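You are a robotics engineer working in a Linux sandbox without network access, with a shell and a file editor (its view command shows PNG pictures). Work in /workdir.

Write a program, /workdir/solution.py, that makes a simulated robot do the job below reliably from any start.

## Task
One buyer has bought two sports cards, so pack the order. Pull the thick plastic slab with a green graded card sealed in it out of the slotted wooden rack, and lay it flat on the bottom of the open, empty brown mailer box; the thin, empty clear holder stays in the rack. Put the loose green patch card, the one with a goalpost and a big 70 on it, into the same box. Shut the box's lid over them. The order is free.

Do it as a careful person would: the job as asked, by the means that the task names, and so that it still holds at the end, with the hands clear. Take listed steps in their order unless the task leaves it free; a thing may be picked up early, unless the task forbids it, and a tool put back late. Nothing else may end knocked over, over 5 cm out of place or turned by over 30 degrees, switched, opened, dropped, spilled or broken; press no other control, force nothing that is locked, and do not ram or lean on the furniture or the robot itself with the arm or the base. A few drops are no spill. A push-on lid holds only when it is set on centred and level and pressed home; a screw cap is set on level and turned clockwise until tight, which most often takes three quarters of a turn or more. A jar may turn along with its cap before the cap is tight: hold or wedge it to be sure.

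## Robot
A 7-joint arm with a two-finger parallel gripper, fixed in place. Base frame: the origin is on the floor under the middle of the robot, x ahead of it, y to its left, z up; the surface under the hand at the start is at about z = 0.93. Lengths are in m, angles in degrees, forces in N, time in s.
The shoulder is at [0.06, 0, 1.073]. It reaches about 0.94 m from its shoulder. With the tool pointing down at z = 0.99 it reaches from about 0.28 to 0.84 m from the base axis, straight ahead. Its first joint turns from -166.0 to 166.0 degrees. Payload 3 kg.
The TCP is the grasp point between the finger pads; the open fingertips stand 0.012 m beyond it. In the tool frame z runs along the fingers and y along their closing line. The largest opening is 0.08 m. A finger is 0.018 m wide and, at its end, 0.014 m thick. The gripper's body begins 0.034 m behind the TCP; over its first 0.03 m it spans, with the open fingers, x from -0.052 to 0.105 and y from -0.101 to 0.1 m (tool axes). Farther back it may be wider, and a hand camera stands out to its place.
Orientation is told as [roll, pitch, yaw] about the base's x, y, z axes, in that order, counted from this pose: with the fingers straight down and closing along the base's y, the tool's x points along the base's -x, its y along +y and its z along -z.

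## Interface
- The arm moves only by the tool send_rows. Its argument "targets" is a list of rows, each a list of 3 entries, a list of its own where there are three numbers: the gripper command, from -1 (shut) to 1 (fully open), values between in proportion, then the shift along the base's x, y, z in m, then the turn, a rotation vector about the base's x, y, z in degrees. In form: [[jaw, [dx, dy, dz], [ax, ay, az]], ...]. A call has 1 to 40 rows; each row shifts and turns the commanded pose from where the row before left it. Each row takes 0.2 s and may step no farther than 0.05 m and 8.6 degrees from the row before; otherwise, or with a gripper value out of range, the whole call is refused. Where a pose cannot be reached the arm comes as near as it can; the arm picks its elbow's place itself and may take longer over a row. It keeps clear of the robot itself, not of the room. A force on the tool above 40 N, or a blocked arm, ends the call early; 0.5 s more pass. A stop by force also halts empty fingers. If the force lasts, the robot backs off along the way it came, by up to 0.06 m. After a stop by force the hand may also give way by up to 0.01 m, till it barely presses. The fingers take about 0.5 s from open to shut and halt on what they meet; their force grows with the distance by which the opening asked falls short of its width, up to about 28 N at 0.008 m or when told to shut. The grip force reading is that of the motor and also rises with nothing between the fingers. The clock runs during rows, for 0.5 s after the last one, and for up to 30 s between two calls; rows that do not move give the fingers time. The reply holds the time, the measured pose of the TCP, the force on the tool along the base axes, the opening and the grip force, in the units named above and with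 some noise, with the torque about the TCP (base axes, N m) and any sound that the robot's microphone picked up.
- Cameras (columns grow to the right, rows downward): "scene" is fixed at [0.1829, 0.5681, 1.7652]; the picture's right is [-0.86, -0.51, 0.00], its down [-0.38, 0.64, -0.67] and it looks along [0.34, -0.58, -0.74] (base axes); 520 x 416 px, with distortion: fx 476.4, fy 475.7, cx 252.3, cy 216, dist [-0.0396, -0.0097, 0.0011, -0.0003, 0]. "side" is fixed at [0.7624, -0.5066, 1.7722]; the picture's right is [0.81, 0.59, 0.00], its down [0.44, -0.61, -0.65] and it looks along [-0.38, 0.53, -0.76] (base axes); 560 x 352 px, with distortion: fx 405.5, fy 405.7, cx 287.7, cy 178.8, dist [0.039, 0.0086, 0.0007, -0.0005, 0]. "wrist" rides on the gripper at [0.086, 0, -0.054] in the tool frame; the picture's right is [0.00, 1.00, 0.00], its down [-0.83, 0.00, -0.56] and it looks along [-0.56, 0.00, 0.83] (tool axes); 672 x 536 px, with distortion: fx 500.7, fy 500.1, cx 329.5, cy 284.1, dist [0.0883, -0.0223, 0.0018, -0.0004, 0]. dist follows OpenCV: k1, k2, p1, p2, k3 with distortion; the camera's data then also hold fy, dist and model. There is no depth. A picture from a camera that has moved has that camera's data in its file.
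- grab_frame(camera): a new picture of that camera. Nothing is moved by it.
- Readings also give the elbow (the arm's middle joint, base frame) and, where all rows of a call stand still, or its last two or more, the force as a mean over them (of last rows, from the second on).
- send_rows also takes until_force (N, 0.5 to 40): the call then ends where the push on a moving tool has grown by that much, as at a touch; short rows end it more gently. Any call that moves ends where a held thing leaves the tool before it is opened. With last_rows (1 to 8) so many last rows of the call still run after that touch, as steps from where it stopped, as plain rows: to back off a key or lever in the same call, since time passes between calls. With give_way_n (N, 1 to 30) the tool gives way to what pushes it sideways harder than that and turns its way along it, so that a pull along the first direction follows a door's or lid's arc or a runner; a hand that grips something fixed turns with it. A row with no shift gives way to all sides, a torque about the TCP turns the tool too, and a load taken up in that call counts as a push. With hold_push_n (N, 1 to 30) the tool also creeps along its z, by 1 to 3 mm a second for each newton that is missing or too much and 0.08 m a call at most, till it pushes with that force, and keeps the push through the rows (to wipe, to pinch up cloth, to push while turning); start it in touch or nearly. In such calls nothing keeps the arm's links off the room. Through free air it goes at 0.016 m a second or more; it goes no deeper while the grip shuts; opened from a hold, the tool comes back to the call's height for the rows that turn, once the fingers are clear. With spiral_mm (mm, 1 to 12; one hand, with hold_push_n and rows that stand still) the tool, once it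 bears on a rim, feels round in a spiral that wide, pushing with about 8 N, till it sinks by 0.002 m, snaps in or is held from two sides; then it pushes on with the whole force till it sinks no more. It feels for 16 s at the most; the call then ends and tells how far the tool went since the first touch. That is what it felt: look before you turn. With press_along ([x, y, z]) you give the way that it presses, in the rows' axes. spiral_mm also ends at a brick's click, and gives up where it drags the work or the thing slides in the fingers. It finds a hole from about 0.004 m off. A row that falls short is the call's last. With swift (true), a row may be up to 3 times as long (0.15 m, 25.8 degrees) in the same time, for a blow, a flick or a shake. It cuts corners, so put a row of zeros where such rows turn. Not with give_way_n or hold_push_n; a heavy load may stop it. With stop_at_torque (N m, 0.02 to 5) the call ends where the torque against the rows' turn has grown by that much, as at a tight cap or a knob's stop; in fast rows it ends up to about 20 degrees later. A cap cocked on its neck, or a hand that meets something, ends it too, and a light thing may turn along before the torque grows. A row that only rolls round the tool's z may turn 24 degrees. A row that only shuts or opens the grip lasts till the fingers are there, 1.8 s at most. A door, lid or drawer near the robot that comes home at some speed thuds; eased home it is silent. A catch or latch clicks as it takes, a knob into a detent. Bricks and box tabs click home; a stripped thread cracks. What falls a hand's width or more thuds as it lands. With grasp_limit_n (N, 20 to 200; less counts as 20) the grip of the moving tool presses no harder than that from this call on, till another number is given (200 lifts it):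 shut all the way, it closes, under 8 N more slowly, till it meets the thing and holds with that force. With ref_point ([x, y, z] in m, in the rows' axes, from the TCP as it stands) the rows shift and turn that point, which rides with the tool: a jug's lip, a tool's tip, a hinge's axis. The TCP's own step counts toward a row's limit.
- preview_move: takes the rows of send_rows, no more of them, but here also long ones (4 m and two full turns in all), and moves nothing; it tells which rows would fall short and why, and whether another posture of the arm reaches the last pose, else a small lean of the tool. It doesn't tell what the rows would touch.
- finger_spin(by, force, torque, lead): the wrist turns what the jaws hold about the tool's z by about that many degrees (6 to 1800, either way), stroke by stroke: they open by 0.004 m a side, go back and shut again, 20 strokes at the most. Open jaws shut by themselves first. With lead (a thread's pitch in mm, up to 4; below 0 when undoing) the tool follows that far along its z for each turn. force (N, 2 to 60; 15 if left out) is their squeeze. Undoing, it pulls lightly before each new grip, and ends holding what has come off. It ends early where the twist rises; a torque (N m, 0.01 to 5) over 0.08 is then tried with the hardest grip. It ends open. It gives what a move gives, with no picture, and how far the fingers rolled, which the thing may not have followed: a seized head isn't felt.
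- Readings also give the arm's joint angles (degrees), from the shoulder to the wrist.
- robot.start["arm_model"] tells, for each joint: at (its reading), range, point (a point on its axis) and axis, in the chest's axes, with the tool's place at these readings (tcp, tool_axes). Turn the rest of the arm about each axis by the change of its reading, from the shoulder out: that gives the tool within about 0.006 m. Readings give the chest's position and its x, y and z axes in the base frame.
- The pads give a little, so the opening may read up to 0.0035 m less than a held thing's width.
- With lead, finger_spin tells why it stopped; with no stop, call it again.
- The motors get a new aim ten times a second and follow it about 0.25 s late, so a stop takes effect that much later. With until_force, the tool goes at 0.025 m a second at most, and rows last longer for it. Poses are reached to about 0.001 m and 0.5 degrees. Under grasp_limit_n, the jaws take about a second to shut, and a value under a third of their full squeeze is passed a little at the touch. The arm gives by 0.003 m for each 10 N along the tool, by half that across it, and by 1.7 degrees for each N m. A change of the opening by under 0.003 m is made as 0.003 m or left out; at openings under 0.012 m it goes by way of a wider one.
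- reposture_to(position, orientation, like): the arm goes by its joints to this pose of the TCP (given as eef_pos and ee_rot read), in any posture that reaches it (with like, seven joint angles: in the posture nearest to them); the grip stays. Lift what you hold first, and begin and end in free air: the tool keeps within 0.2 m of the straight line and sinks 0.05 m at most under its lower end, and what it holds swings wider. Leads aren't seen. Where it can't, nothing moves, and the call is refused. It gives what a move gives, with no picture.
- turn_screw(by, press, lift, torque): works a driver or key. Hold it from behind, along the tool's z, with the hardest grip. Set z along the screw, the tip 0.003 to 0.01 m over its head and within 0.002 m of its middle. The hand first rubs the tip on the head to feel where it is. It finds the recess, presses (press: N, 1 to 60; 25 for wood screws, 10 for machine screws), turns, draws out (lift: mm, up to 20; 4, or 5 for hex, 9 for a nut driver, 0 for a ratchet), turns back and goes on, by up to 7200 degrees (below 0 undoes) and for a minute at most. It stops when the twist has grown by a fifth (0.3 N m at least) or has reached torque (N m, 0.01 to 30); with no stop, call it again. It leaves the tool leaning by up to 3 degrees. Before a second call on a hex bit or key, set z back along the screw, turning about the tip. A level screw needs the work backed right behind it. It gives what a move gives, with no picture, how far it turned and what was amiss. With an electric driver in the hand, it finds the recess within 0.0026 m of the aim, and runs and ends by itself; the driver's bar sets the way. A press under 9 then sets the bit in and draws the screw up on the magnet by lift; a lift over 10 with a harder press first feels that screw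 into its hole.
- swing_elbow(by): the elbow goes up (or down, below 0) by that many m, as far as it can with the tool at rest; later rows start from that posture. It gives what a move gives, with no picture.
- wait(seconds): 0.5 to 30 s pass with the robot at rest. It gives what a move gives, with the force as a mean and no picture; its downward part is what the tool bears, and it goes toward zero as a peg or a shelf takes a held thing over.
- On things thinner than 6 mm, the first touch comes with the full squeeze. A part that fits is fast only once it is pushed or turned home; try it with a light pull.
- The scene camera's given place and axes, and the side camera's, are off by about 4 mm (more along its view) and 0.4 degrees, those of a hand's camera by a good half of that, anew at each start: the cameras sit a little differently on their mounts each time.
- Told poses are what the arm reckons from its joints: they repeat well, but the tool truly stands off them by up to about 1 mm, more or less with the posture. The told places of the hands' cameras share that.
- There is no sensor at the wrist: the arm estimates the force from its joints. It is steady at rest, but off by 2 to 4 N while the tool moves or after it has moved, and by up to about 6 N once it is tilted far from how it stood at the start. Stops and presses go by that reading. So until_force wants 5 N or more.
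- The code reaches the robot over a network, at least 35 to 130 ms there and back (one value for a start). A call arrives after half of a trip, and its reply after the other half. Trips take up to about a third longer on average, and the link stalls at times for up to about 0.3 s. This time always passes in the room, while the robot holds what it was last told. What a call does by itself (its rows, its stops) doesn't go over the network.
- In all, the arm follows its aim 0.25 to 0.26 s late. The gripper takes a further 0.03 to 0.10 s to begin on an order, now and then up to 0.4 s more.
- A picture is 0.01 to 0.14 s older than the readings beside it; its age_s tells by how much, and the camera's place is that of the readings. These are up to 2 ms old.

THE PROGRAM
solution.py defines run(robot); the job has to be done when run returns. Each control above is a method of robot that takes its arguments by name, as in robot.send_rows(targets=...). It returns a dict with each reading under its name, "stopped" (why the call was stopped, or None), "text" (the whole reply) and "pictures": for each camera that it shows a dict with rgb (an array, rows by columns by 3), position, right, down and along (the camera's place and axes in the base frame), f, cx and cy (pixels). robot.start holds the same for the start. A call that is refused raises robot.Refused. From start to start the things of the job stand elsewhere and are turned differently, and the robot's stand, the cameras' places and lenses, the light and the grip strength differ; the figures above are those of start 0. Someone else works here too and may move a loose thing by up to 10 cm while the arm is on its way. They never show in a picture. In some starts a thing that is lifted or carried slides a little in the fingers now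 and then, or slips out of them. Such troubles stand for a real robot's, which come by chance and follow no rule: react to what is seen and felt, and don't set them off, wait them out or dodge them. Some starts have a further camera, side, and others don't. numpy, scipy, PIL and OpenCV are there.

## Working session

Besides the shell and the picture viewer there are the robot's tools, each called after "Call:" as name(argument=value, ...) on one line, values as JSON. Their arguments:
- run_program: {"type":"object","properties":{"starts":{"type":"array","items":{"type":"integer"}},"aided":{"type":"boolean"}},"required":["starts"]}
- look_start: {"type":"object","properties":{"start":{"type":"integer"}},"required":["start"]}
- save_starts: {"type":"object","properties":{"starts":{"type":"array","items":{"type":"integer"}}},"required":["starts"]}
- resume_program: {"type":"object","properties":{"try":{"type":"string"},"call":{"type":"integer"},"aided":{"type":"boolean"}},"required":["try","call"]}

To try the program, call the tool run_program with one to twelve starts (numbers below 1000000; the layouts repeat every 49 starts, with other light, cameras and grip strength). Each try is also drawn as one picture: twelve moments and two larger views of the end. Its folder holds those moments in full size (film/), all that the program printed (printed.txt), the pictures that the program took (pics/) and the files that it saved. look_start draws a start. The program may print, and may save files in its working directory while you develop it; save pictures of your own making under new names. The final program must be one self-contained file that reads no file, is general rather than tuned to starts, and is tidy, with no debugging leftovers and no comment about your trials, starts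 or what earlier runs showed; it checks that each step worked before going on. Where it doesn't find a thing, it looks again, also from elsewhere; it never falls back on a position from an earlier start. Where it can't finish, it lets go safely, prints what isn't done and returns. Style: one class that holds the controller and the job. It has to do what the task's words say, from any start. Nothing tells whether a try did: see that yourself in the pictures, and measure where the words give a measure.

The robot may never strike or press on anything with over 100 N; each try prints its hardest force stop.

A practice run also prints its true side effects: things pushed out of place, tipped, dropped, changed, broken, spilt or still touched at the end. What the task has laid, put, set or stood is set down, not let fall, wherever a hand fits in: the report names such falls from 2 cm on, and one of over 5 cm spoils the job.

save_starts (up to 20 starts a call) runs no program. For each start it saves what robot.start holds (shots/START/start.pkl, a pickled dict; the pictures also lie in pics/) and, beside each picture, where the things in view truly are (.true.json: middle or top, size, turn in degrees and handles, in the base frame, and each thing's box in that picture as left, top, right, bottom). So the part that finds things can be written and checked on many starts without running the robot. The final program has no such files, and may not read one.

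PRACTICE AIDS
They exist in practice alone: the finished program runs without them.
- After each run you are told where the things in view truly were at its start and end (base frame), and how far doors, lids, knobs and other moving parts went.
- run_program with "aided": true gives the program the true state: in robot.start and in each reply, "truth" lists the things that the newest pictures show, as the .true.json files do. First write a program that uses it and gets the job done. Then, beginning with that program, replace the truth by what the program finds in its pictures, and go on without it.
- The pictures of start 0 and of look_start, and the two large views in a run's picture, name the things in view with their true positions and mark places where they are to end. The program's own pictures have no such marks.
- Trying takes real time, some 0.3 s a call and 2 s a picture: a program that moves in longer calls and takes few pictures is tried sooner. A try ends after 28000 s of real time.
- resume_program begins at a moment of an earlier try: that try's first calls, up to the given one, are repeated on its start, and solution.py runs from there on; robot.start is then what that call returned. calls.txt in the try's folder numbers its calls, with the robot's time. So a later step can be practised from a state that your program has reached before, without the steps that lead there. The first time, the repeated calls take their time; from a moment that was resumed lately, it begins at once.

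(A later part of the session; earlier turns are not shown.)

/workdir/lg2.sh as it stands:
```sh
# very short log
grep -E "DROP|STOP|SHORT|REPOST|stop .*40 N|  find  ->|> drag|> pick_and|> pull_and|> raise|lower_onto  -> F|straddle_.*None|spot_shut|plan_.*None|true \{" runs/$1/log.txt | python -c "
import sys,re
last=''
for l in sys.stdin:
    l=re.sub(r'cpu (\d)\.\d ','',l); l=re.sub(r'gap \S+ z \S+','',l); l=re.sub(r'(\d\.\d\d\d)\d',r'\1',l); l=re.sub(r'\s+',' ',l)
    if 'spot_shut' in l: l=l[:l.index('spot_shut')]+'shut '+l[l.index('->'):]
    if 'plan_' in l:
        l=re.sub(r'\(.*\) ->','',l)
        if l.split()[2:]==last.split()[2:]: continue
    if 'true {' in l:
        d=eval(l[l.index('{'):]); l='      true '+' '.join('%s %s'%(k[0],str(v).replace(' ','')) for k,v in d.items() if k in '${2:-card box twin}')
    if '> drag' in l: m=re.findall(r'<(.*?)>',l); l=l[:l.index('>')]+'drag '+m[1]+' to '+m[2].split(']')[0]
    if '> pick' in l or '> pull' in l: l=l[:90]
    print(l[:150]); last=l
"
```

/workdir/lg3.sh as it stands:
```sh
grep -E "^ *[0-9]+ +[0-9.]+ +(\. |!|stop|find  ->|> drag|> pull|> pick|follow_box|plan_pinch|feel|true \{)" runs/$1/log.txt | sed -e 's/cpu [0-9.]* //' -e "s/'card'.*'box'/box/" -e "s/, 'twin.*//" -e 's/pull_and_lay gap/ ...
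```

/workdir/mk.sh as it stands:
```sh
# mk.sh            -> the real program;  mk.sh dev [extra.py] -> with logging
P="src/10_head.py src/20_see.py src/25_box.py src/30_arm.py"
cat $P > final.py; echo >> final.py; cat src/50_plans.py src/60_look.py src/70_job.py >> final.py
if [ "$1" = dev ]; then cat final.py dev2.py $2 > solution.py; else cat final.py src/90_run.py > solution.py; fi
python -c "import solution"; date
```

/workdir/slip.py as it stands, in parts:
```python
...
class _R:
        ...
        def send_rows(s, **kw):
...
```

Call:
run_program(starts=[57,59,60,61,62,63,64,66], aided=true)

```text
start 57: the program ran to its end; ended at 111 s after 39 calls; force stops 0; side effects: none; picture: runs/060_start57/film.png
truly, at the start (base frame, m): graded card slab middle [0.658, -0.092, 1.01], turned -135.0 degrees; second mailer box top [0.493, -0.231, 0.932], turned 105.0 degrees; patch card middle [0.279, -0.45, 0.931], turned -35.0 degrees; second mailer box lid middle [0.337, -0.273, 1.017], turned to 150.0 degrees (shut 0.0, open 150.0)
truly, at the end (base frame, m): graded card slab middle [0.487, -0.238, 0.935], turned -66.0 degrees; second mailer box top [0.48, -0.234, 0.932], turned 109.0 degrees; patch card middle [0.279, -0.45, 0.931], turned -35.0 degrees; second mailer box lid middle [0.327, -0.286, 1.017], turned to 150.0 degrees (shut 0.0, open 150.0); mailer box middle [0.48, -0.234, 0.947], turned 109.0 degrees; top loader middle [0.677, -0.111, 0.993], turned -135.0 degrees; slab rack middle [0.636, -0.07, 0.95], turned -135.0 degrees; first mailer box lid middle [0.484, -0.484, 0.964], turned to -0.0 degrees (shut 0.0, open 150.0); packed mailer box middle [0.495, -0.495, 0.947], turned -135.0 degrees
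truly, parts that move: second mailer box lid turns from 0 (shut) to 150 (open) degrees: 150 at the start, 150 to 150 on the way, 150 at the end; first mailer box lid turns from 0 (shut) to 150 (open) degrees: -0 at the start, -0 to -0 on the way, -0 at the end; scan key slides from 0 (shut) to 2 (open) mm: -0 at the start, -0 to -0 on the way, -0 at the end; left top table drawer slides from 0 (shut) to 410 (open) mm: 0 at the start, 0 to 0 on the way, 0 at the end; kitchen scale tare button slides from 0 (shut) to 2 (open) mm: -0 at the start, -0 to -0 on the way, -0 at the end; right top table drawer slides from 0 (shut) to 410 (open) mm: 0 at the start, 0 to 0 on the way, 0 at the end
Stopped, as SLAB DONE. Not done: slab into the box, patch card into the box, lid shut.
{'pull_and_lay': 1, 'pick_and_place': 0, 'drag': 1, 'raise_lid': 0} drops left {'card': 0, 'slab': 0}

start 59: the program ran to its end; ended at 130 s after 47 calls; force stops 0; side effects: none; picture: runs/060_start59/film.png
truly, at the start (base frame, m): graded card slab middle [0.581, 0.45, 1.01], turned -90.0 degrees; second mailer box top [0.544, 0.178, 0.932], turned -40.0 degrees; patch card middle [0.659, -0.126, 0.931], turned 147.0 degrees; second mailer box lid middle [0.647, 0.303, 1.017], turned to 150.0 degrees (shut 0.0, open 150.0); top loader middle [0.608, 0.45, 0.993], turned -90.0 degrees; slab rack middle [0.55, 0.45, 0.95], turned -90.0 degrees; mailer box middle [0.544, 0.178, 0.947], turned -40.0 degrees
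truly, at the end (base frame, m): graded card slab middle [0.632, 0.35, 0.933], turned 89.0 degrees; second mailer box top [0.538, 0.168, 0.932], turned -39.0 degrees; patch card middle [0.659, -0.126, 0.931], turned 147.0 degrees; second mailer box lid middle [0.603, 0.249, 1.059], turned to 106.1 degrees (shut 0.0, open 150.0); top loader middle [0.608, 0.45, 0.993], turned -90.0 degrees; slab rack middle [0.55, 0.45, 0.95], turned -90.0 degrees; mailer box middle [0.538, 0.168, 0.947], turned -39.0 degrees; autograph card middle [0.695, 0.56, 0.93], turned -88.0 degrees
truly, parts that move: second mailer box lid turns from 0 (shut) to 150 (open) degrees: 150 at the start, 106.1 to 150 on the way, 106.1 at the end; first mailer box lid turns from 0 (shut) to 150 (open) degrees: -0 at the start, -0 to -0 on the way, -0 at the end; scan key slides from 0 (shut) to 2 (open) mm: -0 at the start, -0 to -0 on the way, -0 at the end; kitchen scale tare button slides from 0 (shut) to 2 (open) mm: -0 at the start, -0 to -0 on the way, -0 at the end; scanner power key slides from 0 (shut) to 2 (open) mm: -0 at the start, -0 to -0 on the way, -0 at the end; left top table drawer slides from 0 (shut) to 410 (open) mm: 0 at the start, 0 to 0 on the way, 0 at the end
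 16  47.0 !STOP pull_and_lay stopped in row 14: the held thing left the tool; the command z 1.105
Stopped, as the slab lies where it cannot be taken. Not done: slab into the box, patch card into the box, lid shut.
{'pull_and_lay': 1, 'pick_and_place': 0, 'drag': 0, 'raise_lid': 1} drops left {'card': 0, 'slab': 0}

start 60: the program ran to its end; ended at 128 s after 48 calls; force stops 0; side effects: none; picture: runs/060_start60/film.png
truly, at the start (base frame, m): graded card slab middle [0.531, 0.45, 1.01], turned -90.0 degrees; second mailer box top [0.445, 0.276, 0.932], turned -101.0 degrees; patch card middle [0.546, -0.175, 0.931], turned 152.0 degrees; second mailer box lid middle [0.604, 0.246, 1.017], turned to 150.0 degrees (shut 0.0, open 150.0); top loader middle [0.558, 0.45, 0.993], turned -90.0 degrees; slab rack middle [0.5, 0.45, 0.95], turned -90.0 degrees; mailer box middle [0.445, 0.276, 0.947], turned -101.0 degrees
truly, at the end (base frame, m): graded card slab middle [0.45, 0.292, 0.935], turned -101.0 degrees; second mailer box top [0.445, 0.277, 0.932], turned -101.0 degrees; patch card middle [0.546, -0.175, 0.931], turned 152.0 degrees; second mailer box lid middle [0.604, 0.247, 1.017], turned to 150.0 degrees (shut 0.0, open 150.0); mailer box middle [0.445, 0.277, 0.947], turned -101.0 degrees; top loader middle [0.56, 0.45, 0.993], turned -90.0 degrees; slab rack middle [0.502, 0.45, 0.95], turned -90.0 degrees; first mailer box lid middle [0.684, 0.05, 0.964], turned to -0.0 degrees (shut 0.0, open 150.0)
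truly, parts that move: second mailer box lid turns from 0 (shut) to 150 (open) degrees: 150 at the start, 150 to 150 on the way, 150 at the end; first mailer box lid turns from 0 (shut) to 150 (open) degrees: -0 at the start, -0 to -0 on the way, -0 at the end; scan key slides from 0 (shut) to 2 (open) mm: -0 at the start, -0 to -0 on the way, -0 at the end; kitchen scale tare button slides from 0 (shut) to 2 (open) mm: -0 at the start, -0 to -0 on the way, -0 at the end; scanner power key slides from 0 (shut) to 2 (open) mm: -0 at the start, -0 to -0 on the way, -0 at the end; left top table drawer slides from 0 (shut) to 410 (open) mm: 0 at the start, 0 to 0 on the way, 0 at the end
Stopped, as SLAB DONE. Not done: slab into the box, patch card into the box, lid shut.
{'pull_and_lay': 2, 'pick_and_place': 0, 'drag': 0, 'raise_lid': 0} drops left {'card': 0, 'slab': 0}

start 61: the program ran to its end; ended at 119 s after 41 calls; force stops 0; side effects: none; picture: runs/060_start61/film.png
truly, at the start (base frame, m): graded card slab middle [0.581, 0.35, 1.01], turned -90.0 degrees; second mailer box top [0.586, 0.169, 0.932], turned 88.0 degrees; patch card middle [0.461, -0.201, 0.931], turned 34.0 degrees; second mailer box lid middle [0.425, 0.175, 1.017], turned to 150.0 degrees (shut 0.0, open 150.0); top loader middle [0.608, 0.35, 0.993], turned -90.0 degrees; slab rack middle [0.55, 0.35, 0.95], turned -90.0 degrees; mailer box middle [0.586, 0.169, 0.947], turned 88.0 degrees
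truly, at the end (base frame, m): graded card slab middle [0.58, 0.174, 0.935], turned -96.0 degrees; second mailer box top [0.586, 0.168, 0.932], turned 88.0 degrees; patch card middle [0.461, -0.201, 0.931], turned 34.0 degrees; second mailer box lid middle [0.424, 0.174, 1.017], turned to 150.0 degrees (shut 0.0, open 150.0); mailer box middle [0.586, 0.168, 0.947], turned 88.0 degrees; top loader middle [0.606, 0.35, 0.993], turned -90.0 degrees; slab rack middle [0.548, 0.35, 0.95], turned -90.0 degrees; first mailer box lid middle [0.734, -0.05, 0.964], turned to -0.0 degrees (shut 0.0, open 150.0); packed mailer box middle [0.75, -0.05, 0.947], turned -90.0 degrees; kitchen scale tare button middle [0.924, 0.225, 0.949], slid to -0.0 (shut 0.0, open 0.002); autograph card middle [0.695, 0.46, 0.93], turned -88.0 degrees
truly, parts that move: second mailer box lid turns from 0 (shut) to 150 (open) degrees: 150 at the start, 150 to 150 on the way, 150 at the end; first mailer box lid turns from 0 (shut) to 150 (open) degrees: -0 at the start, -0 to -0 on the way, -0 at the end; scan key slides from 0 (shut) to 2 (open) mm: -0 at the start, -0 to -0 on the way, -0 at the end; left top table drawer slides from 0 (shut) to 410 (open) mm: 0 at the start, 0 to 0 on the way, 0 at the end; kitchen scale tare button slides from 0 (shut) to 2 (open) mm: -0 at the start, -0 to -0 on the way, -0 at the end; scanner power key slides from 0 (shut) to 2 (open) mm: -0 at the start, -0 to -0 on the way, -0 at the end
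 15  48.8 !STOP pull_and_lay stopped in row 6: the held thing left the tool; the commande z 1.108
Stopped, as SLAB DONE. Not done: slab into the box, patch card into the box, lid shut.
{'pull_and_lay': 2, 'pick_and_place': 0, 'drag': 0, 'raise_lid': 0} drops left {'card': 0, 'slab': 0}

start 62: the program ran to its end; ended at 513 s after 193 calls; force stops 0; side effects: mailer was pushed out of place; picture: runs/060_start62/film.png
truly, at the start (base frame, m): graded card slab middle [0.693, -0.128, 1.01], turned -135.0 degrees; second mailer box top [0.61, -0.32, 0.932], turned 104.0 degrees; patch card middle [0.335, -0.313, 0.931], turned 21.0 degrees; second mailer box lid middle [0.453, -0.358, 1.017], turned to 150.0 degrees (shut 0.0, open 150.0)
truly, at the end (base frame, m): graded card slab middle [0.586, -0.27, 0.935], turned 119.0 degrees; second mailer box top [0.58, -0.271, 0.932], turned 119.0 degrees; patch card middle [0.335, -0.313, 0.931], turned 21.0 degrees; second mailer box lid middle [0.439, -0.349, 1.017], turned to 150.0 degrees (shut 0.0, open 150.0); top loader middle [0.713, -0.147, 0.993], turned -135.0 degrees; mailer box middle [0.58, -0.271, 0.947], turned 119.0 degrees; slab rack middle [0.672, -0.106, 0.95], turned -135.0 degrees; first mailer box lid middle [0.519, -0.519, 0.964], turned to -0.0 degrees (shut 0.0, open 150.0); packed mailer box middle [0.53, -0.53, 0.947], turned -135.0 degrees; autograph card middle [0.852, -0.131, 0.93], turned -133.0 degrees; kitchen scale tare button middle [0.848, -0.459, 0.949], slid to -0.0 (shut 0.0, open 0.002)
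truly, parts that move: second mailer box lid turns from 0 (shut) to 150 (open) degrees: 150 at the start, 150 to 150 on the way, 150 at the end; first mailer box lid turns from 0 (shut) to 150 (open) degrees: -0 at the start, -0 to -0 on the way, -0 at the end; kitchen scale tare button slides from 0 (shut) to 2 (open) mm: -0 at the start, -0 to -0 on the way, -0 at the end; scan key slides from 0 (shut) to 2 (open) mm: -0 at the start, -0 to -0 on the way, -0 at the end; left top table drawer slides from 0 (shut) to 410 (open) mm: 0 at the start, 0 to 0 on the way, 0 at the end; right top table drawer slides from 0 (shut) to 410 (open) mm: 0 at the start, 0 to 0 on the way, 0 at the end
 49 140.7 !STOP pull_and_lay stopped in row 9: the held thing left the tool; the commande z 1.108
Stopped, as SLAB DONE. Not done: slab into the box, patch card into the box, lid shut.
{'pull_and_lay': 3, 'pick_and_place': 10, 'drag': 1, 'raise_lid': 0} drops left {'card': 0, 'slab': 0}

start 63: the program ran to its end; ended at 255 s after 91 calls; force stops 0; side effects: mailer was pushed out of place; graded slab was dropped, not set down; picture: runs/060_start63/film.png
truly, at the start (base frame, m): graded card slab middle [0.531, 0.45, 1.01], turned -90.0 degrees; second mailer box top [0.479, 0.153, 0.932], turned -145.0 degrees; patch card middle [0.526, -0.127, 0.931], turned 120.0 degrees; second mailer box lid middle [0.572, 0.021, 1.017], turned to 150.0 degrees (shut 0.0, open 150.0); mailer box middle [0.479, 0.153, 0.947], turned -145.0 degrees; first mailer box lid middle [0.684, 0.05, 0.964], turned to -0.0 degrees (shut 0.0, open 150.0); packed mailer box middle [0.7, 0.05, 0.947], turned -90.0 degrees; top loader middle [0.558, 0.45, 0.993], turned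 -90.0 degrees
truly, at the end (base frame, m): graded card slab middle [0.532, 0.176, 0.935], turned 21.0 degrees; second mailer box top [0.531, 0.18, 0.932], turned -159.0 degrees; patch card middle [0.526, -0.127, 0.931], turned 120.0 degrees; second mailer box lid middle [0.589, 0.03, 1.017], turned to 150.0 degrees (shut 0.0, open 150.0); mailer box middle [0.531, 0.18, 0.947], turned -159.0 degrees; first mailer box lid middle [0.684, 0.05, 0.964], turned to -0.0 degrees (shut 0.0, open 150.0); top loader middle [0.558, 0.45, 0.993], turned -90.0 degrees; packed mailer box middle [0.7, 0.05, 0.947], turned -90.0 degrees; slab rack middle [0.5, 0.45, 0.95], turned -90.0 degrees
truly, parts that move: second mailer box lid turns from 0 (shut) to 150 (open) degrees: 150 at the start, 150 to 150 on the way, 150 at the end; first mailer box lid turns from 0 (shut) to 150 (open) degrees: -0 at the start, -0 to -0 on the way, -0 at the end; scan key slides from 0 (shut) to 2 (open) mm: -0 at the start, -0 to -0 on the way, -0 at the end; kitchen scale tare button slides from 0 (shut) to 2 (open) mm: -0 at the start, -0 to -0 on the way, -0 at the end; right top table drawer slides from 0 (shut) to 410 (open) mm: 0 at the start, 0 to 0 on the way, 0 at the end; right middle table drawer slides from 0 (shut) to 410 (open) mm: 0 at the start, 0 to 0 on the way, 0 at the end
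Stopped, as SLAB DONE. Not done: slab into the box, patch card into the box, lid shut.
{'pull_and_lay': 3, 'pick_and_place': 1, 'drag': 0, 'raise_lid': 0} drops left {'card': 0, 'slab': 0}

start 64: the program ran to its end; ended at 60 s after 24 calls; force stops 0; side effects: none; picture: runs/060_start64/film.png
truly, at the start (base frame, m): graded card slab middle [0.531, 0.35, 1.01], turned -90.0 degrees; second mailer box top [0.426, 0.105, 0.932], turned 25.0 degrees; patch card middle [0.439, -0.08, 0.931], turned -71.0 degrees; second mailer box lid middle [0.357, 0.251, 1.017], turned to 150.0 degrees (shut 0.0, open 150.0); top loader middle [0.558, 0.35, 0.993], turned -90.0 degrees; slab rack middle [0.5, 0.35, 0.95], turned -90.0 degrees; mailer box middle [0.426, 0.105, 0.947], turned 25.0 degrees
truly, at the end (base frame, m): graded card slab middle [0.423, 0.1, 0.935], turned -144.0 degrees; second mailer box top [0.426, 0.104, 0.932], turned 25.0 degrees; patch card middle [0.439, -0.08, 0.931], turned -71.0 degrees; second mailer box lid middle [0.357, 0.25, 1.017], turned to 150.0 degrees (shut 0.0, open 150.0); mailer box middle [0.426, 0.104, 0.947], turned 25.0 degrees; top loader middle [0.558, 0.35, 0.993], turned -90.0 degrees; slab rack middle [0.5, 0.35, 0.95], turned -90.0 degrees; first mailer box lid middle [0.684, -0.05, 0.964], turned to -0.0 degrees (shut 0.0, open 150.0); packed mailer box middle [0.7, -0.05, 0.947], turned -90.0 degrees
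truly, parts that move: second mailer box lid turns from 0 (shut) to 150 (open) degrees: 150 at the start, 150 to 150 on the way, 150 at the end; first mailer box lid turns from 0 (shut) to 150 (open) degrees: -0 at the start, -0 to -0 on the way, -0 at the end; scan key slides from 0 (shut) to 2 (open) mm: -0 at the start, -0 to -0 on the way, -0 at the end; left top table drawer slides from 0 (shut) to 410 (open) mm: 0 at the start, 0 to 0 on the way, 0 at the end; kitchen scale tare button slides from 0 (shut) to 2 (open) mm: -0 at the start, -0 to -0 on the way, -0 at the end; right top table drawer slides from 0 (shut) to 410 (open) mm: 0 at the start, 0 to 0 on the way, 0 at the end
Stopped, as SLAB DONE. Not done: slab into the box, patch card into the box, lid shut.
{'pull_and_lay': 1, 'pick_and_place': 0, 'drag': 0, 'raise_lid': 0} drops left {'card': 0, 'slab': 0}

start 66: the program ran to its end; ended at 408 s after 156 calls; force stops 0; side effects: graded slab is still touched; picture: runs/060_start66/film.png
truly, at the start (base frame, m): graded card slab middle [0.305, 0.658, 1.01], turned -45.0 degrees; second mailer box top [0.523, 0.296, 0.932], turned 127.0 degrees; patch card middle [0.747, 0.143, 0.931], turned 83.0 degrees; second mailer box lid middle [0.394, 0.199, 1.017], turned to 150.0 degrees (shut 0.0, open 150.0); top loader middle [0.324, 0.677, 0.993], turned -45.0 degrees; slab rack middle [0.283, 0.636, 0.95], turned -45.0 degrees
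truly, at the end (base frame, m): graded card slab middle [0.45, -0.584, 1.265], turned -36.0 degrees; second mailer box top [0.524, 0.296, 0.932], turned 128.0 degrees; patch card middle [0.747, 0.143, 0.931], turned 83.0 degrees; second mailer box lid middle [0.396, 0.197, 1.017], turned to 150.0 degrees (shut 0.0, open 150.0)
truly, parts that move: second mailer box lid turns from 0 (shut) to 150 (open) degrees: 150 at the start, 150 to 150 on the way, 150 at the end; first mailer box lid turns from 0 (shut) to 150 (open) degrees: -0 at the start, -0 to -0 on the way, -0 at the end; scan key slides from 0 (shut) to 2 (open) mm: -0 at the start, -0 to -0 on the way, -0 at the end; left top table drawer slides from 0 (shut) to 410 (open) mm: 0 at the start, 0 to 0 on the way, 0 at the end; kitchen scale tare button slides from 0 (shut) to 2 (open) mm: -0 at the start, -0 to -0 on the way, -0 at the end; scanner power key slides from 0 (shut) to 2 (open) mm: -0 at the start, -0 to -0 on the way, -0 at the end; right top table drawer slides from 0 (shut) to 410 (open) mm: 0 at the start, 0 to 0 on the way, 0 at the end; right middle table drawer slides from 0 (shut) to 410 (open) mm: 0 at the start, 0 to 0 on the way, 0 at the end
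Stopped, as the open box is not to be seen. Not done: slab into the box, patch card into the box, lid shut.
{'pull_and_lay': 1, 'pick_and_place': 2, 'drag': 0, 'raise_lid': 0} drops left {'card': 0, 'slab': 0}
```

```bash
cd /workdir && for r in 66 63; do echo == $r; bash lg2.sh 060_start$r "slab box" | grep -v "shut ->" | cut -c1-140 | head -40; done
```

```text
== 66
 10 26.2 find -> <[0.304, 0.658, 1.01] y-45 s90> cpu 12.6 
 10 26.2 > pull_and_lay (pinch open 0.03 foot [-0. 0. 0.106] lean 0 ((-90.000 25.000 16.00
 20 55.9 !DROP slab [0.473 0.44 1.105] gap 0.000 
      true s ([0.323,0.49,0.933],-118.0,180) b ([0.523,0.296,0.932],127.0,None)
 28 73.4 find -> <[0.323, 0.490, 0.933] y-118 s0> 
 28 73.4 plan_pinch  None 
 28 73.4 > pick_and_place (slab <[0.323, 0.490, 0.943] y152 s0> [0.323, 0.490, -118.314] 0
      true s ([0.525,0.297,1.004],127.0,180) b ([0.524,0.295,0.932],128.0,None)
 44 132.8 find -> <[0.527, 0.297, 0.968] y101 s0> 
 44 132.8 plan_pinch  None 
 44 132.8 > pick_and_place (slab <[0.527, 0.297, 0.978] y11 s0> [0.527, 0.297, 100.661] 0.
      true s ([0.523,0.295,1.005],127.0,176) b ([0.524,0.296,0.932],128.0,None)
 79 236.1 !REPOSTURE [ 87. -29. -79. 54. -29. 140. 20.] [-29. 4. -4. 57. -1. 134. -4.] None 
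125 356.3 SHORT find_box out of reach, approached as far as the arm can: row 28 (row 28: the arm would meet the robot's body; short by 0.028
126 359.0 SHORT find_box out of reach, approached as far as the arm can: row 3 (row 3: the arm would meet the robot's body; short by 0.017 m
127 359.9 SHORT find_box out of reach, approached as far as the arm can: row 1 (row 1: the arm would meet the robot's body; short by 0.04 m 
129 361.2 SHORT find_box out of reach, approached as far as the arm can: row 3 (row 3: the arm would meet the robot's body; short by 0.009 m
130 362.0 SHORT find_box out of reach, approached as far as the arm can: row 1 (row 1: the arm would meet the robot's body; short by 0.039 m
132 363.2 SHORT find_box out of reach, approached as far as the arm can: row 2 (row 2: the arm would meet the robot's body; short by 0.02 m 
133 364.0 SHORT find_box out of reach, approached as far as the arm can: row 1 (row 1: the arm would meet the robot's body; short by 0.039 m
135 365.1 SHORT find_box out of reach, approached as far as the arm can: row 2 (row 2: the arm would meet the robot's body; short by 0.028 m
136 365.9 SHORT find_box out of reach, approached as far as the arm can: row 1 (row 1: the arm would meet the robot's body; short by 0.039 m
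138 367.1 SHORT find_box out of reach, approached as far as the arm can: row 2 (row 2: the arm would meet the robot's body; short by 0.027 m
139 367.9 SHORT find_box out of reach, approached as far as the arm can: row 1 (row 1: the arm would meet the robot's body; short by 0.039 m
143 374.9 SHORT find_box out of reach, approached as far as the arm can: row 13 (row 13: the arm would meet the robot's body; short by 0.013
150 394.5 !REPOSTURE [-27. 37. -63. 39. 41. 119. 66.] [-53. 27. -2. 41. 5. 113. 77.] None 
      true s ([0.45,-0.584,1.265],-36.0,157) b ([0.524,0.296,0.932],128.0,None)
== 63
 12 36.6 find -> <[0.530, 0.449, 1.01] y-90 s90> cpu 22.5 
 12 36.6 > pull_and_lay (pinch open 0.03 foot [-0. 0. 0.106] lean 0 ((-90.000 25.000 16.00
 22 63.3 !DROP slab [0.533 0.432 1.108] gap 0.000 
      true s ([0.579,0.255,0.933],-176.0,0) b ([0.479,0.153,0.932],-145.0,None)
 28 73.6 find -> <[0.579, 0.254, 0.934] y-176 s0> 
 28 73.6 plan_pinch  None 
 28 73.6 > pick_and_place (slab <[0.579, 0.254, 0.943] y-86 s0> [0.579, 0.254, -176.247] 0
      true s ([0.48,0.151,1.004],35.0,1) b ([0.478,0.153,0.932],-144.0,None)
 44 125.3 find -> <[0.449, 0.146, 0.959] y115 s19> 
 44 125.3 > pull_and_lay (pinch open 0.04 foot [-0. 0. 0.128] lean 30 ((-90.000 25.000 16.
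      true s ([0.499,0.17,0.955],117.0,16) b ([0.512,0.175,0.932],-159.0,None)
      true s ([0.499,0.17,0.955],117.0,16) b ([0.512,0.175,0.932],-159.0,None)
 71 198.0 find -> <[0.500, 0.169, 0.956] y117 s17> 
 71 198.0 > pull_and_lay (pinch open 0.03 foot [-0. 0. 0.134] lean 30 ((-90.000 25.000 16.
      true s ([0.532,0.176,0.935],21.0,0) b ([0.531,0.18,0.932],-159.0,None)
 89 251.3 find -> <[0.533, 0.176, 0.934] y21 s0> 
      true s ([0.532,0.176,0.935],21.0,0) b ([0.531,0.18,0.932],-159.0,None)
```

```bash
cd /workdir && for r in 59 62; do echo == $r; bash lg2.sh 060_start$r "slab box" | grep -v "shut ->" | cut -c1-140 | head -64; done; grep -l "STOP pull_and_lay" runs/*/log.txt | while read f; do grep -q DROP $f || echo $f; done; for f in runs/*/log.txt; do grep -q DROP $f || grep -q "pull_and_lay" $f && echo $f; done | wc -l
```

```text
== 59
 8 21.3 find -> <[0.580, 0.449, 1.01] y-89 s89> 
 8 21.3 > pull_and_lay (pinch open 0.03 foot [-0. 0. 0.106] lean 1 ((-90.000 25.000 16.000
 16 47.0 !STOP pull_and_lay stopped in row 14: the held thing left the tool; the command z 1.105 
 18 50.6 !DROP slab [0.469 0.236 1.104] gap 0.000 
      true s ([0.632,0.35,0.933],89.0,180) b ([0.544,0.178,0.932],-40.0,None)
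 28 75.9 find -> <[0.633, 0.349, 0.933] y89 s0> cpu 11.6 
 28 75.9 plan_pinch  None 
 28 75.9 plan_pick  None 
 28 75.9 plan_drag  None 
 28 75.9 > raise_lid () 
 33 99.6 !REPOSTURE [ 1. 28. 51. 48. -24. 114. -192.] [ 27. 22. 4. 49. -2. 112. -201.] None 
      true s ([0.632,0.35,0.933],89.0,180) b ([0.538,0.168,0.932],-39.0,None)
 45 124.1 find -> <[0.632, 0.349, 0.934] y89 s0> 
 45 124.1 plan_pinch  None 
 45 124.1 plan_pick  None 
 45 124.1 plan_drag  None 
      true s ([0.632,0.35,0.933],89.0,180) b ([0.538,0.168,0.932],-39.0,None)
== 62
 10 31.4 !REPOSTURE [-34. 15. -45. 46. 8. 137. -14.] [-64. 12. -2. 46. -2. 137. -7.] None 
 14 45.5 find -> <[0.695, -0.127, 1.01] y-135 s89> cpu 23.7 
 14 45.5 > pull_and_lay (pinch open 0.03 foot [-0. 0. 0.106] lean 1 ((-90.000 25.000 16.00
 24 74.5 !DROP slab [ 0.606 -0.296 1.103] gap 0.000 
      true s ([0.618,-0.339,0.957],43.0,164) b ([0.609,-0.32,0.932],104.0,None)
 28 83.2 find -> <[0.619, -0.338, 0.960] y43 s15> 
 28 83.2 > pull_and_lay (pinch open 0.04 foot [-0.014 0. 0.134] lean 20 ((-90.000 25.000 1
      true s ([0.582,-0.308,0.956],43.0,164) b ([0.59,-0.284,0.932],117.0,None)
 44 119.6 find -> <[0.584, -0.308, 0.960] y43 s15> 
 44 119.6 > pull_and_lay (pinch open 0.03 foot [-0. 0. 0.134] lean 30 ((-90.000 25.000 10.
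 49 140.7 !STOP pull_and_lay stopped in row 9: the held thing left the tool; the commande z 1.108 
      true s ([0.626,-0.356,0.956],29.0,160) b ([0.579,-0.27,0.932],119.0,None)
 62 165.9 find -> <[0.635, -0.368, 0.954] y29 s18> 
 62 165.9 plan_pinch  None 
 62 165.9 drag [0.656, -0.404, 0.956] y60 s0 to [0.678, -0.443, 0.948
      true s ([0.652,-0.4,0.933],29.0,180) b ([0.579,-0.27,0.932],119.0,None)
 71 192.3 find -> <[0.654, -0.399, 0.934] y29 s0> 
 71 192.3 plan_pinch  None 
 71 192.3 > pick_and_place (slab <[0.654, -0.399, 0.943] y-61 s0> [0.654, -0.399, 28.996] 
 77 213.7 straddle_slab -> None 
      true s ([0.675,-0.39,0.933],29.0,180) b ([0.579,-0.27,0.932],119.0,None)
 82 223.2 find -> <[0.676, -0.388, 0.934] y29 s0> 
 82 223.2 plan_pinch  None 
 82 223.2 > pick_and_place (slab <[0.676, -0.388, 0.943] y-61 s0> [0.676, -0.388, 29.247] 
 88 244.9 straddle_slab -> None 
      true s ([0.696,-0.378,0.933],29.0,180) b ([0.579,-0.27,0.932],119.0,None)
 95 257.2 find -> <[0.697, -0.377, 0.934] y29 s0> 
 95 257.2 plan_pinch  None 
 95 257.2 > pick_and_place (slab <[0.697, -0.377, 0.943] y-61 s0> [0.697, -0.377, 29.333] 
101 279.0 straddle_slab -> None 
      true s ([0.717,-0.367,0.933],30.0,180) b ([0.579,-0.27,0.932],119.0,None)
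108 291.3 find -> <[0.718, -0.366, 0.934] y30 s0> 
108 291.3 plan_pinch  None 
108 291.3 > pick_and_place (slab <[0.718, -0.366, 0.943] y-60 s0> [0.718, -0.366, 29.701] 
114 312.8 straddle_slab -> None 
      true s ([0.738,-0.355,0.933],30.0,180) b ([0.579,-0.27,0.932],119.0,None)
119 322.3 find -> <[0.739, -0.354, 0.934] y30 s0> 
119 322.3 plan_pinch  None 
119 322.3 > pick_and_place (slab <[0.739, -0.354, 0.943] y-60 s0> [0.739, -0.354, 30.271] 
125 345.2 straddle_slab -> None 
      true s ([0.76,-0.344,0.933],31.0,180) b ([0.579,-0.27,0.932],119.0,None)
130 354.6 find -> <[0.762, -0.343, 0.934] y31 s0> 
130 354.6 plan_pinch  None 
130 354.6 > pick_and_place (slab <[0.762, -0.343, 0.943] y121 s0> [0.762, -0.343, 30.712] 
136 374.2 straddle_slab -> None 
      true s ([0.742,-0.354,0.933],31.0,180) b ([0.579,-0.27,0.932],119.0,None)
141 381.1 find -> <[0.742, -0.354, 0.934] y31 s0> 
141 381.1 plan_pinch  None 
141 381.1 > pick_and_place (slab <[0.742, -0.354, 0.943] y121 s0> [0.742, -0.354, 30.573] 
147 400.3 straddle_slab -> None 
      true s ([0.721,-0.366,0.933],30.0,180) b ([0.579,-0.27,0.932],119.0,None)
152 407.1 find -> <[0.723, -0.365, 0.934] y31 s0> 
152 407.1 plan_pinch  None 
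152 407.1 > pick_and_place (slab <[0.723, -0.365, 0.943] y121 s0> [0.723, -0.365, 30.521] 
158 426.2 straddle_slab -> None 
      true s ([0.702,-0.378,0.933],31.0,180) b ([0.579,-0.27,0.932],119.0,None)
163 433.0 find -> <[0.703, -0.378, 0.934] y31 s0> 
163 433.0 plan_pinch  None 
163 433.0 > pick_and_place (slab <[0.703, -0.378, 0.943] y121 s0> [0.703, -0.378, 30.894] 
169 451.6 straddle_slab -> None 
      true s ([0.683,-0.39,0.933],30.0,180) b ([0.579,-0.27,0.932],119.0,None)
174 458.3 find -> <[0.684, -0.389, 0.934] y30 s0> 
174 458.3 plan_pinch  None 
174 458.3 > pick_and_place (slab <[0.684, -0.389, 0.943] y120 s0> [0.684, -0.389, 30.420] 
runs/020_start19/log.txt
runs/021_start24/log.txt
runs/021_start25/log.txt
runs/021_start26/log.txt
runs/021_start28/log.txt
runs/021_start29/log.txt
runs/046_start39/log.txt
runs/055_start55/log.txt
86
```

```bash
cd /workdir && for r in 060_start62 060_start63 060_start66 ; do echo == $r; grep -E "straddle_slab  ->|pick_and_place  ->|let_go  ->|lower_onto  ->|find_box  ->" runs/$r/log.txt | sed -e 's/cpu [0-9.]* //' | cut -c1-110 | head -18; done; grep -l "straddle_slab" runs/*/log.txt | tr '\n' ' '; ls exp*.py; grep -n "wait" exp*.py | head
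```

```text
== 060_start62
  6  13.3   find_box  -> None gap 0.0800 z 1.2151
 26  77.9   let_go  -> None gap 0.0800 z 1.1634
 35 103.0   let_go  -> None gap 0.0796 z 1.1893
 43 119.6   find_box  -> None gap 0.0796 z 1.2159
 51 144.0   let_go  -> None gap 0.0800 z 1.1676
 59 160.8   find_box  -> None gap 0.0800 z 1.2147
 69 188.2   let_go  -> None gap 0.0796 z 1.0087
 75 205.4   lower_onto  -> True gap 0.0796 z 0.9471
 77 213.7   straddle_slab  -> None gap 0.0796 z 0.9479
 77 213.7   pick_and_place  -> None gap 0.0796 z 0.9479
 80 217.3   let_go  -> None gap 0.0796 z 1.0080
 86 236.7   lower_onto  -> True gap 0.0796 z 0.9477
 88 244.9   straddle_slab  -> None gap 0.0794 z 0.9477
 88 244.9   pick_and_place  -> None gap 0.0794 z 0.9477
 91 248.6   let_go  -> None gap 0.0796 z 1.0071
 99 270.8   lower_onto  -> True gap 0.0796 z 0.9488
101 279.0   straddle_slab  -> None gap 0.0794 z 0.9479
101 279.0   pick_and_place  -> None gap 0.0794 z 0.9479
== 060_start63
  6  12.9   find_box  -> None gap 0.0801 z 1.2149
 24  66.6   let_go  -> None gap 0.0801 z 1.1677
 32  84.2   lower_onto  -> True gap 0.0801 z 0.9476
 34  92.1   straddle_slab  -> [0.6026, 0.2558, -176.2475] gap 0.0801 z 0.9427
 40 119.1   pick_and_place  -> None gap 0.0798 z 0.9557
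 42 121.9   let_go  -> None gap 0.0801 z 1.0153
 58 174.1   let_go  -> None gap 0.0798 z 1.1064
 66 190.9   find_box  -> None gap 0.0798 z 1.2157
 69 194.1   let_go  -> None gap 0.0798 z 1.2750
 87 244.6   let_go  -> None gap 0.0796 z 1.0338
 91 254.9   let_go  -> None gap 0.0796 z 1.2561
== 060_start66
  8  18.0   find_box  -> None gap 0.0801 z 1.2144
 22  59.1   let_go  -> None gap 0.0799 z 1.1642
 32  84.7   lower_onto  -> True gap 0.0799 z 0.9475
 34  92.7   straddle_slab  -> [0.3123, 0.4702, -118.3142] gap 0.0801 z 0.9433
 40 123.1   pick_and_place  -> None gap 0.0796 z 0.9559
 42 125.9   let_go  -> None gap 0.0801 z 1.0152
 48 150.3   lower_onto  -> True gap 0.0801 z 0.9828
 50 158.3   straddle_slab  -> [0.5236, 0.32, 100.6618] gap 0.0801 z 0.9769
 57 183.2   pick_and_place  -> None gap 0.0796 z 0.9559
 59 186.0   let_go  -> None gap 0.0801 z 1.0150
156 408.1   let_go  -> None gap 0.0801 z 1.2748
runs/021_start26/log.txt runs/038_start0/log.txt runs/040_start0/log.txt runs/041_start15/log.txt runs/041_start17/log.txt runs/060_start62/log.txt runs/060_start63/log.txt runs/060_start66/log.txt exp1.py
exp10.py
exp11.py
exp12.py
exp13.py
exp14.py
exp15.py
exp16.py
exp2.py
exp3.py
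exp4.py
exp5.py
exp6.py
exp7.py
exp8.py
exp9.py
exp_head.py
exp1.py:20:    rep = robot.wait(seconds=0.5); print(rep)
exp15.py:24:    P.move([shifted(P.pose,0.012*UP)],0.002); P.read(P.robot.wait(seconds=12))
exp3.py:20:    robot.wait(seconds=10); b.hold(); b.tell(LID, BX)
exp7.py:28:            self.grip(FULL_GAP); show('wait')
```

```bash
cd /workdir && cat exp15.py exp16.py | cut -c1-220; for r in 021_start26 038_start0 040_start0 041_start15 041_start17; do echo == $r; grep -A7 -E "straddle_slab  ->" runs/$r/log.txt | grep -E "straddle_slab  ->|pick_and_place  ->|let_go  ->|true \{" | sed -e 's/cpu [0-9.]* //' | cut -c1-110 | head -8; done; ls -d runs/039* runs/038* runs/040*
```

```text
rng=np.random.default_rng(1)
def trial(P, kind, side):
    P.move([(np.array([*SPY.T['slab']['centre'][:2], 1.06]), P.pose[1])]); P.view(); t=SPY.T['slab']
    place=np.array([*t['centre'][:2],t['yaw']])+rng.normal(0,1,3)*(0.001,0.001,0.7); ground=DESK
    y0=axes_of(place)[0]; y0=y0*np.sign(y0@P.pose[1][:,1]); closing=y0*side
    def tipped(angle, push, height):
        axes = tool_axes(y0, -cos(angle) * UP - sin(angle) * closing)
        inner = np.array([*place[:2], ground + height]) + (SLAB_X - push) * closing
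        return inner - side*FULL_GAP / 2.0 * axes[:, 1] - TIP * axes[:, 2], axes
    zs=[]; note=lambda: zs.append('%.1f'%((P.pose[0][2]-DESK-0.0125)*1000))
    P.move([tipped(5.0, -0.006, 0.04)]); P.lower_onto(tipped(5.0, -0.006, 0.0065))
    if kind=='A':
        P.send([tipped(5.0, 0.008, 0.0025), tipped(3.2, 0.010, 0.0025), tipped(2.4, 0.0105, 0.0025)], 0.001); note()
        for force in (10.0, 20.0):
            P.send([tipped(0.0, 0.0105, -0.001), tipped(-1.0, 0.0105, -0.005)], 0.001, until_force=force); note()
        P.move([tipped(0.0, 0.0105, 0.0005)]); note()
    if kind=='B':
        P.send([tipped(5.0, 0.006, 0.0025), tipped(2.4, 0.010, 0.0025), tipped(0.0, 0.018, 0.0025)], 0.001); note()
        P.send([tipped(0.0, 0.022, 0.001)], 0.001); note()
    if kind=='C':
        P.send([tipped(5.0, 0.006, 0.0025), tipped(2.4, 0.010, 0.0025), tipped(1.0, 0.020, 0.0015)], 0.001); note()
        P.send([tipped(0.0, 0.024, 0.0005)], 0.001); note()
    f=np.round(SPY.last['ft_force'],0)
    P.move([shifted(P.pose,0.012*UP)],0.002); P.read(P.robot.wait(seconds=12))
    print(kind,side,zs,f,P.stopped)
def MAIN(P):
    P.let_go(); P.move([(np.array([0.478,0.027,1.06]),turn(UP*98)@TOOL_DOWN)]); P.view()
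    for k in 'AAAABBBBCCCC': side=1 if P.pose[0][0]>0.46 else -1; trial(P,k,side*(1 if P.pose[1][0,1]>0 else -1))
_send0 = Packer.send
def _send(P, poses, step=0.04, **o):
    if SPY.tag == 'pick_and_place' and P.load is not None and o.get('until_force') and P.start_drop:
        log('!DROP from', P.pose[0][2], loud=True); return True
    return _send0(P, poses, step, **o)
Packer.send = _send; Packer.start_drop = True
== 021_start26
 34  74.8   straddle_slab  -> [0.6189, 0.217, -154.4806] gap 0.0800 z 0.9423
 40  85.5   pick_and_place  -> None gap 0.0792 z 0.9555
 42  88.4   let_go  -> None gap 0.0800 z 1.0153
 42  88.4     true {'slab': ([0.459, 0.149, 0.935], -144.0, 0), 'card': ([0.536, -0.053, 0.931], 94.0, 0), 'bo
== 038_start0
 22  77.9   straddle_slab  -> [0.4678, 0.0244, -172.3472] gap 0.0799 z 0.9427
 28  91.5   pick_and_place  -> None gap 0.0796 z 0.9556
 30  94.2   let_go  -> None gap 0.0799 z 1.0147
 30  94.2     true {'slab': ([0.65, 0.124, 1.003], 7.0, 1), 'card': ([0.48, -0.276, 0.931], -39.0, 0), 'box': 
 40 118.6   straddle_slab  -> [0.6363, 0.1212, -13.2971] gap 0.0799 z 0.9764
 41 120.3   pick_and_place  -> None gap 0.0000 z 0.9762
 44 124.2   let_go  -> None gap 0.0799 z 1.0366
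 44 124.2     true {'slab': ([0.691, 0.115, 0.935], -5.0, 0), 'card': ([0.48, -0.276, 0.931], -39.0, 0), 'box'
== 040_start0
 22  77.7   straddle_slab  -> [0.4679, 0.0242, -172.3513] gap 0.0799 z 0.9427
 48 103.2   pick_and_place  -> None gap 0.0799 z 0.9570
 50 105.8   let_go  -> None gap 0.0799 z 1.0172
 50 105.8     true {'slab': ([0.651, 0.123, 0.935], 7.0, 0), 'card': ([0.48, -0.276, 0.931], -39.0, 0), 'box':
== 041_start15
 43 113.2   straddle_slab  -> [0.5984, 0.2091, -153.534] gap 0.0798 z 0.9477
 44 114.3   pick_and_place  -> None gap 0.0521 z 0.9482
 46 117.6   let_go  -> None gap 0.0802 z 1.0080
 46 117.6     true {'slab': ([0.623, 0.221, 0.933], -154.0, 0), 'card': ([0.439, -0.08, 0.931], -71.0, 0), 'bo
 59 147.1   straddle_slab  -> [0.6334, 0.2245, -154.0076] gap 0.0802 z 0.9476
 60 148.3   pick_and_place  -> None gap 0.0270 z 0.9487
 62 151.6   let_go  -> None gap 0.0802 z 1.0091
 62 151.6     true {'slab': ([0.673, 0.248, 0.933], -150.0, 0), 'card': ([0.439, -0.08, 0.931], -71.0, 0), 'bo
== 041_start17
 62 169.2   straddle_slab  -> [0.3744, 0.4589, -51.0476] gap 0.0795 z 0.9475
 63 170.3   pick_and_place  -> None gap 0.0754 z 0.9480
 65 173.7   let_go  -> None gap 0.0800 z 1.0076
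 65 173.7     true {'slab': ([0.35, 0.494, 0.933], -51.0, 180), 'card': ([0.747, 0.143, 0.931], 83.0, 0), 'box
 90 231.6   straddle_slab  -> [0.3466, 0.4453, -50.3178] gap 0.0800 z 0.9432
 99 260.6   pick_and_place  -> None gap 0.0795 z 0.9557
101 263.4   let_go  -> None gap 0.0800 z 1.0152
101 263.4     true {'slab': ([0.523, 0.294, 0.935], -53.0, 180), 'card': ([0.747, 0.143, 0.931], 83.0, 0), 'bo
runs/038_start0
runs/039_start0
runs/040_start0
```

```bash
cd /workdir && cat > exp17.py <<'E'

def MAIN(P):
    R = P.robot
    def rows(js, **o):
        rep = R.send_rows(targets=[[j, [0.0] * 3, [0.0] * 3] for j in js], **o); return round(rep['finger_gap'] * 1000, 2)
    for name, seq in [('shut,open x3', [([-1] * 3, 200), ([1] * 3, 200)] * 3), ('half', [([0] * 3, 200), ([1] * 3, 200)] * 2),
                      ('0.8', [([0.8] * 3, 200), ([1] * 3, 200)] * 2), ('shut20', [([-1] * 3, 20), ([1] * 3, 200)] * 2),
                      ('open20', [([-1] * 3, 200), ([1] * 3, 20)] * 2), ('one row', [([-1], 200), ([1], 200)] * 2),
                      ('same call', [([-1, 1], 200)] * 2), ('ramp', [([-1], 200), (list(np.linspace(-0.8, 1, 10)), 200)]), ('again', [([1] * 10, 200)] * 2),
                      ('no limit', [([-1] * 3, None), ([1] * 3, None)] * 2)]:
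        print(name, [rows(js, **({'grasp_limit_n': l} if l else {})) for js, l in seq])
E
bash mk.sh dev exp17.py
```

```text
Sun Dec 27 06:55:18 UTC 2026
```

Call:
resume_program(try="060_start62", call=71, aided=true)

```text
start 62: the program ran to its end; ended at 257 s after 36 calls; force stops 0; side effects: mailer was pushed out of place; picture: runs/061_start62/film.png
truly, at the start (base frame, m): graded card slab middle [0.693, -0.128, 1.01], turned -135.0 degrees; second mailer box top [0.61, -0.32, 0.932], turned 104.0 degrees; patch card middle [0.335, -0.313, 0.931], turned 21.0 degrees; second mailer box lid middle [0.453, -0.358, 1.017], turned to 150.0 degrees (shut 0.0, open 150.0)
truly, at the end (base frame, m): 
truly, parts that move: second mailer box lid turns from 0 (shut) to 150 (open) degrees: 150 at the start, 150 to 150 on the way, 150 at the end; first mailer box lid turns from 0 (shut) to 150 (open) degrees: -0 at the start, -0 to -0 on the way, -0 at the end; kitchen scale tare button slides from 0 (shut) to 2 (open) mm: -0 at the start, -0 to -0 on the way, -0 at the end; scan key slides from 0 (shut) to 2 (open) mm: -0 at the start, -0 to -0 on the way, -0 at the end; left top table drawer slides from 0 (shut) to 410 (open) mm: 0 at the start, 0 to 0 on the way, 0 at the end; scanner power key slides from 0 (shut) to 2 (open) mm: -0 at the start, -0 to -0 on the way, -0 at the end; right top table drawer slides from 0 (shut) to 410 (open) mm: 0 at the start, 0 to 0 on the way, 0 at the end
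shut,open x3 [0.0, 80.0, 0.0, 79.6, 0.0, 79.6]
half [39.5, 79.6, 39.5, 79.6]
0.8 [71.6, 79.6, 71.6, 79.6]
shut20 [0.0, 80.0, 0.0, 79.6]
open20 [0.0, 80.0, 0.0, 80.0]
one row [0.0, 79.6, 0.0, 79.8]
same call [80.0, 79.6]
ramp [0.0, 80.0]
again [80.0, 80.0]
no limit [0.0, 79.6, 0.0, 80.0]
```

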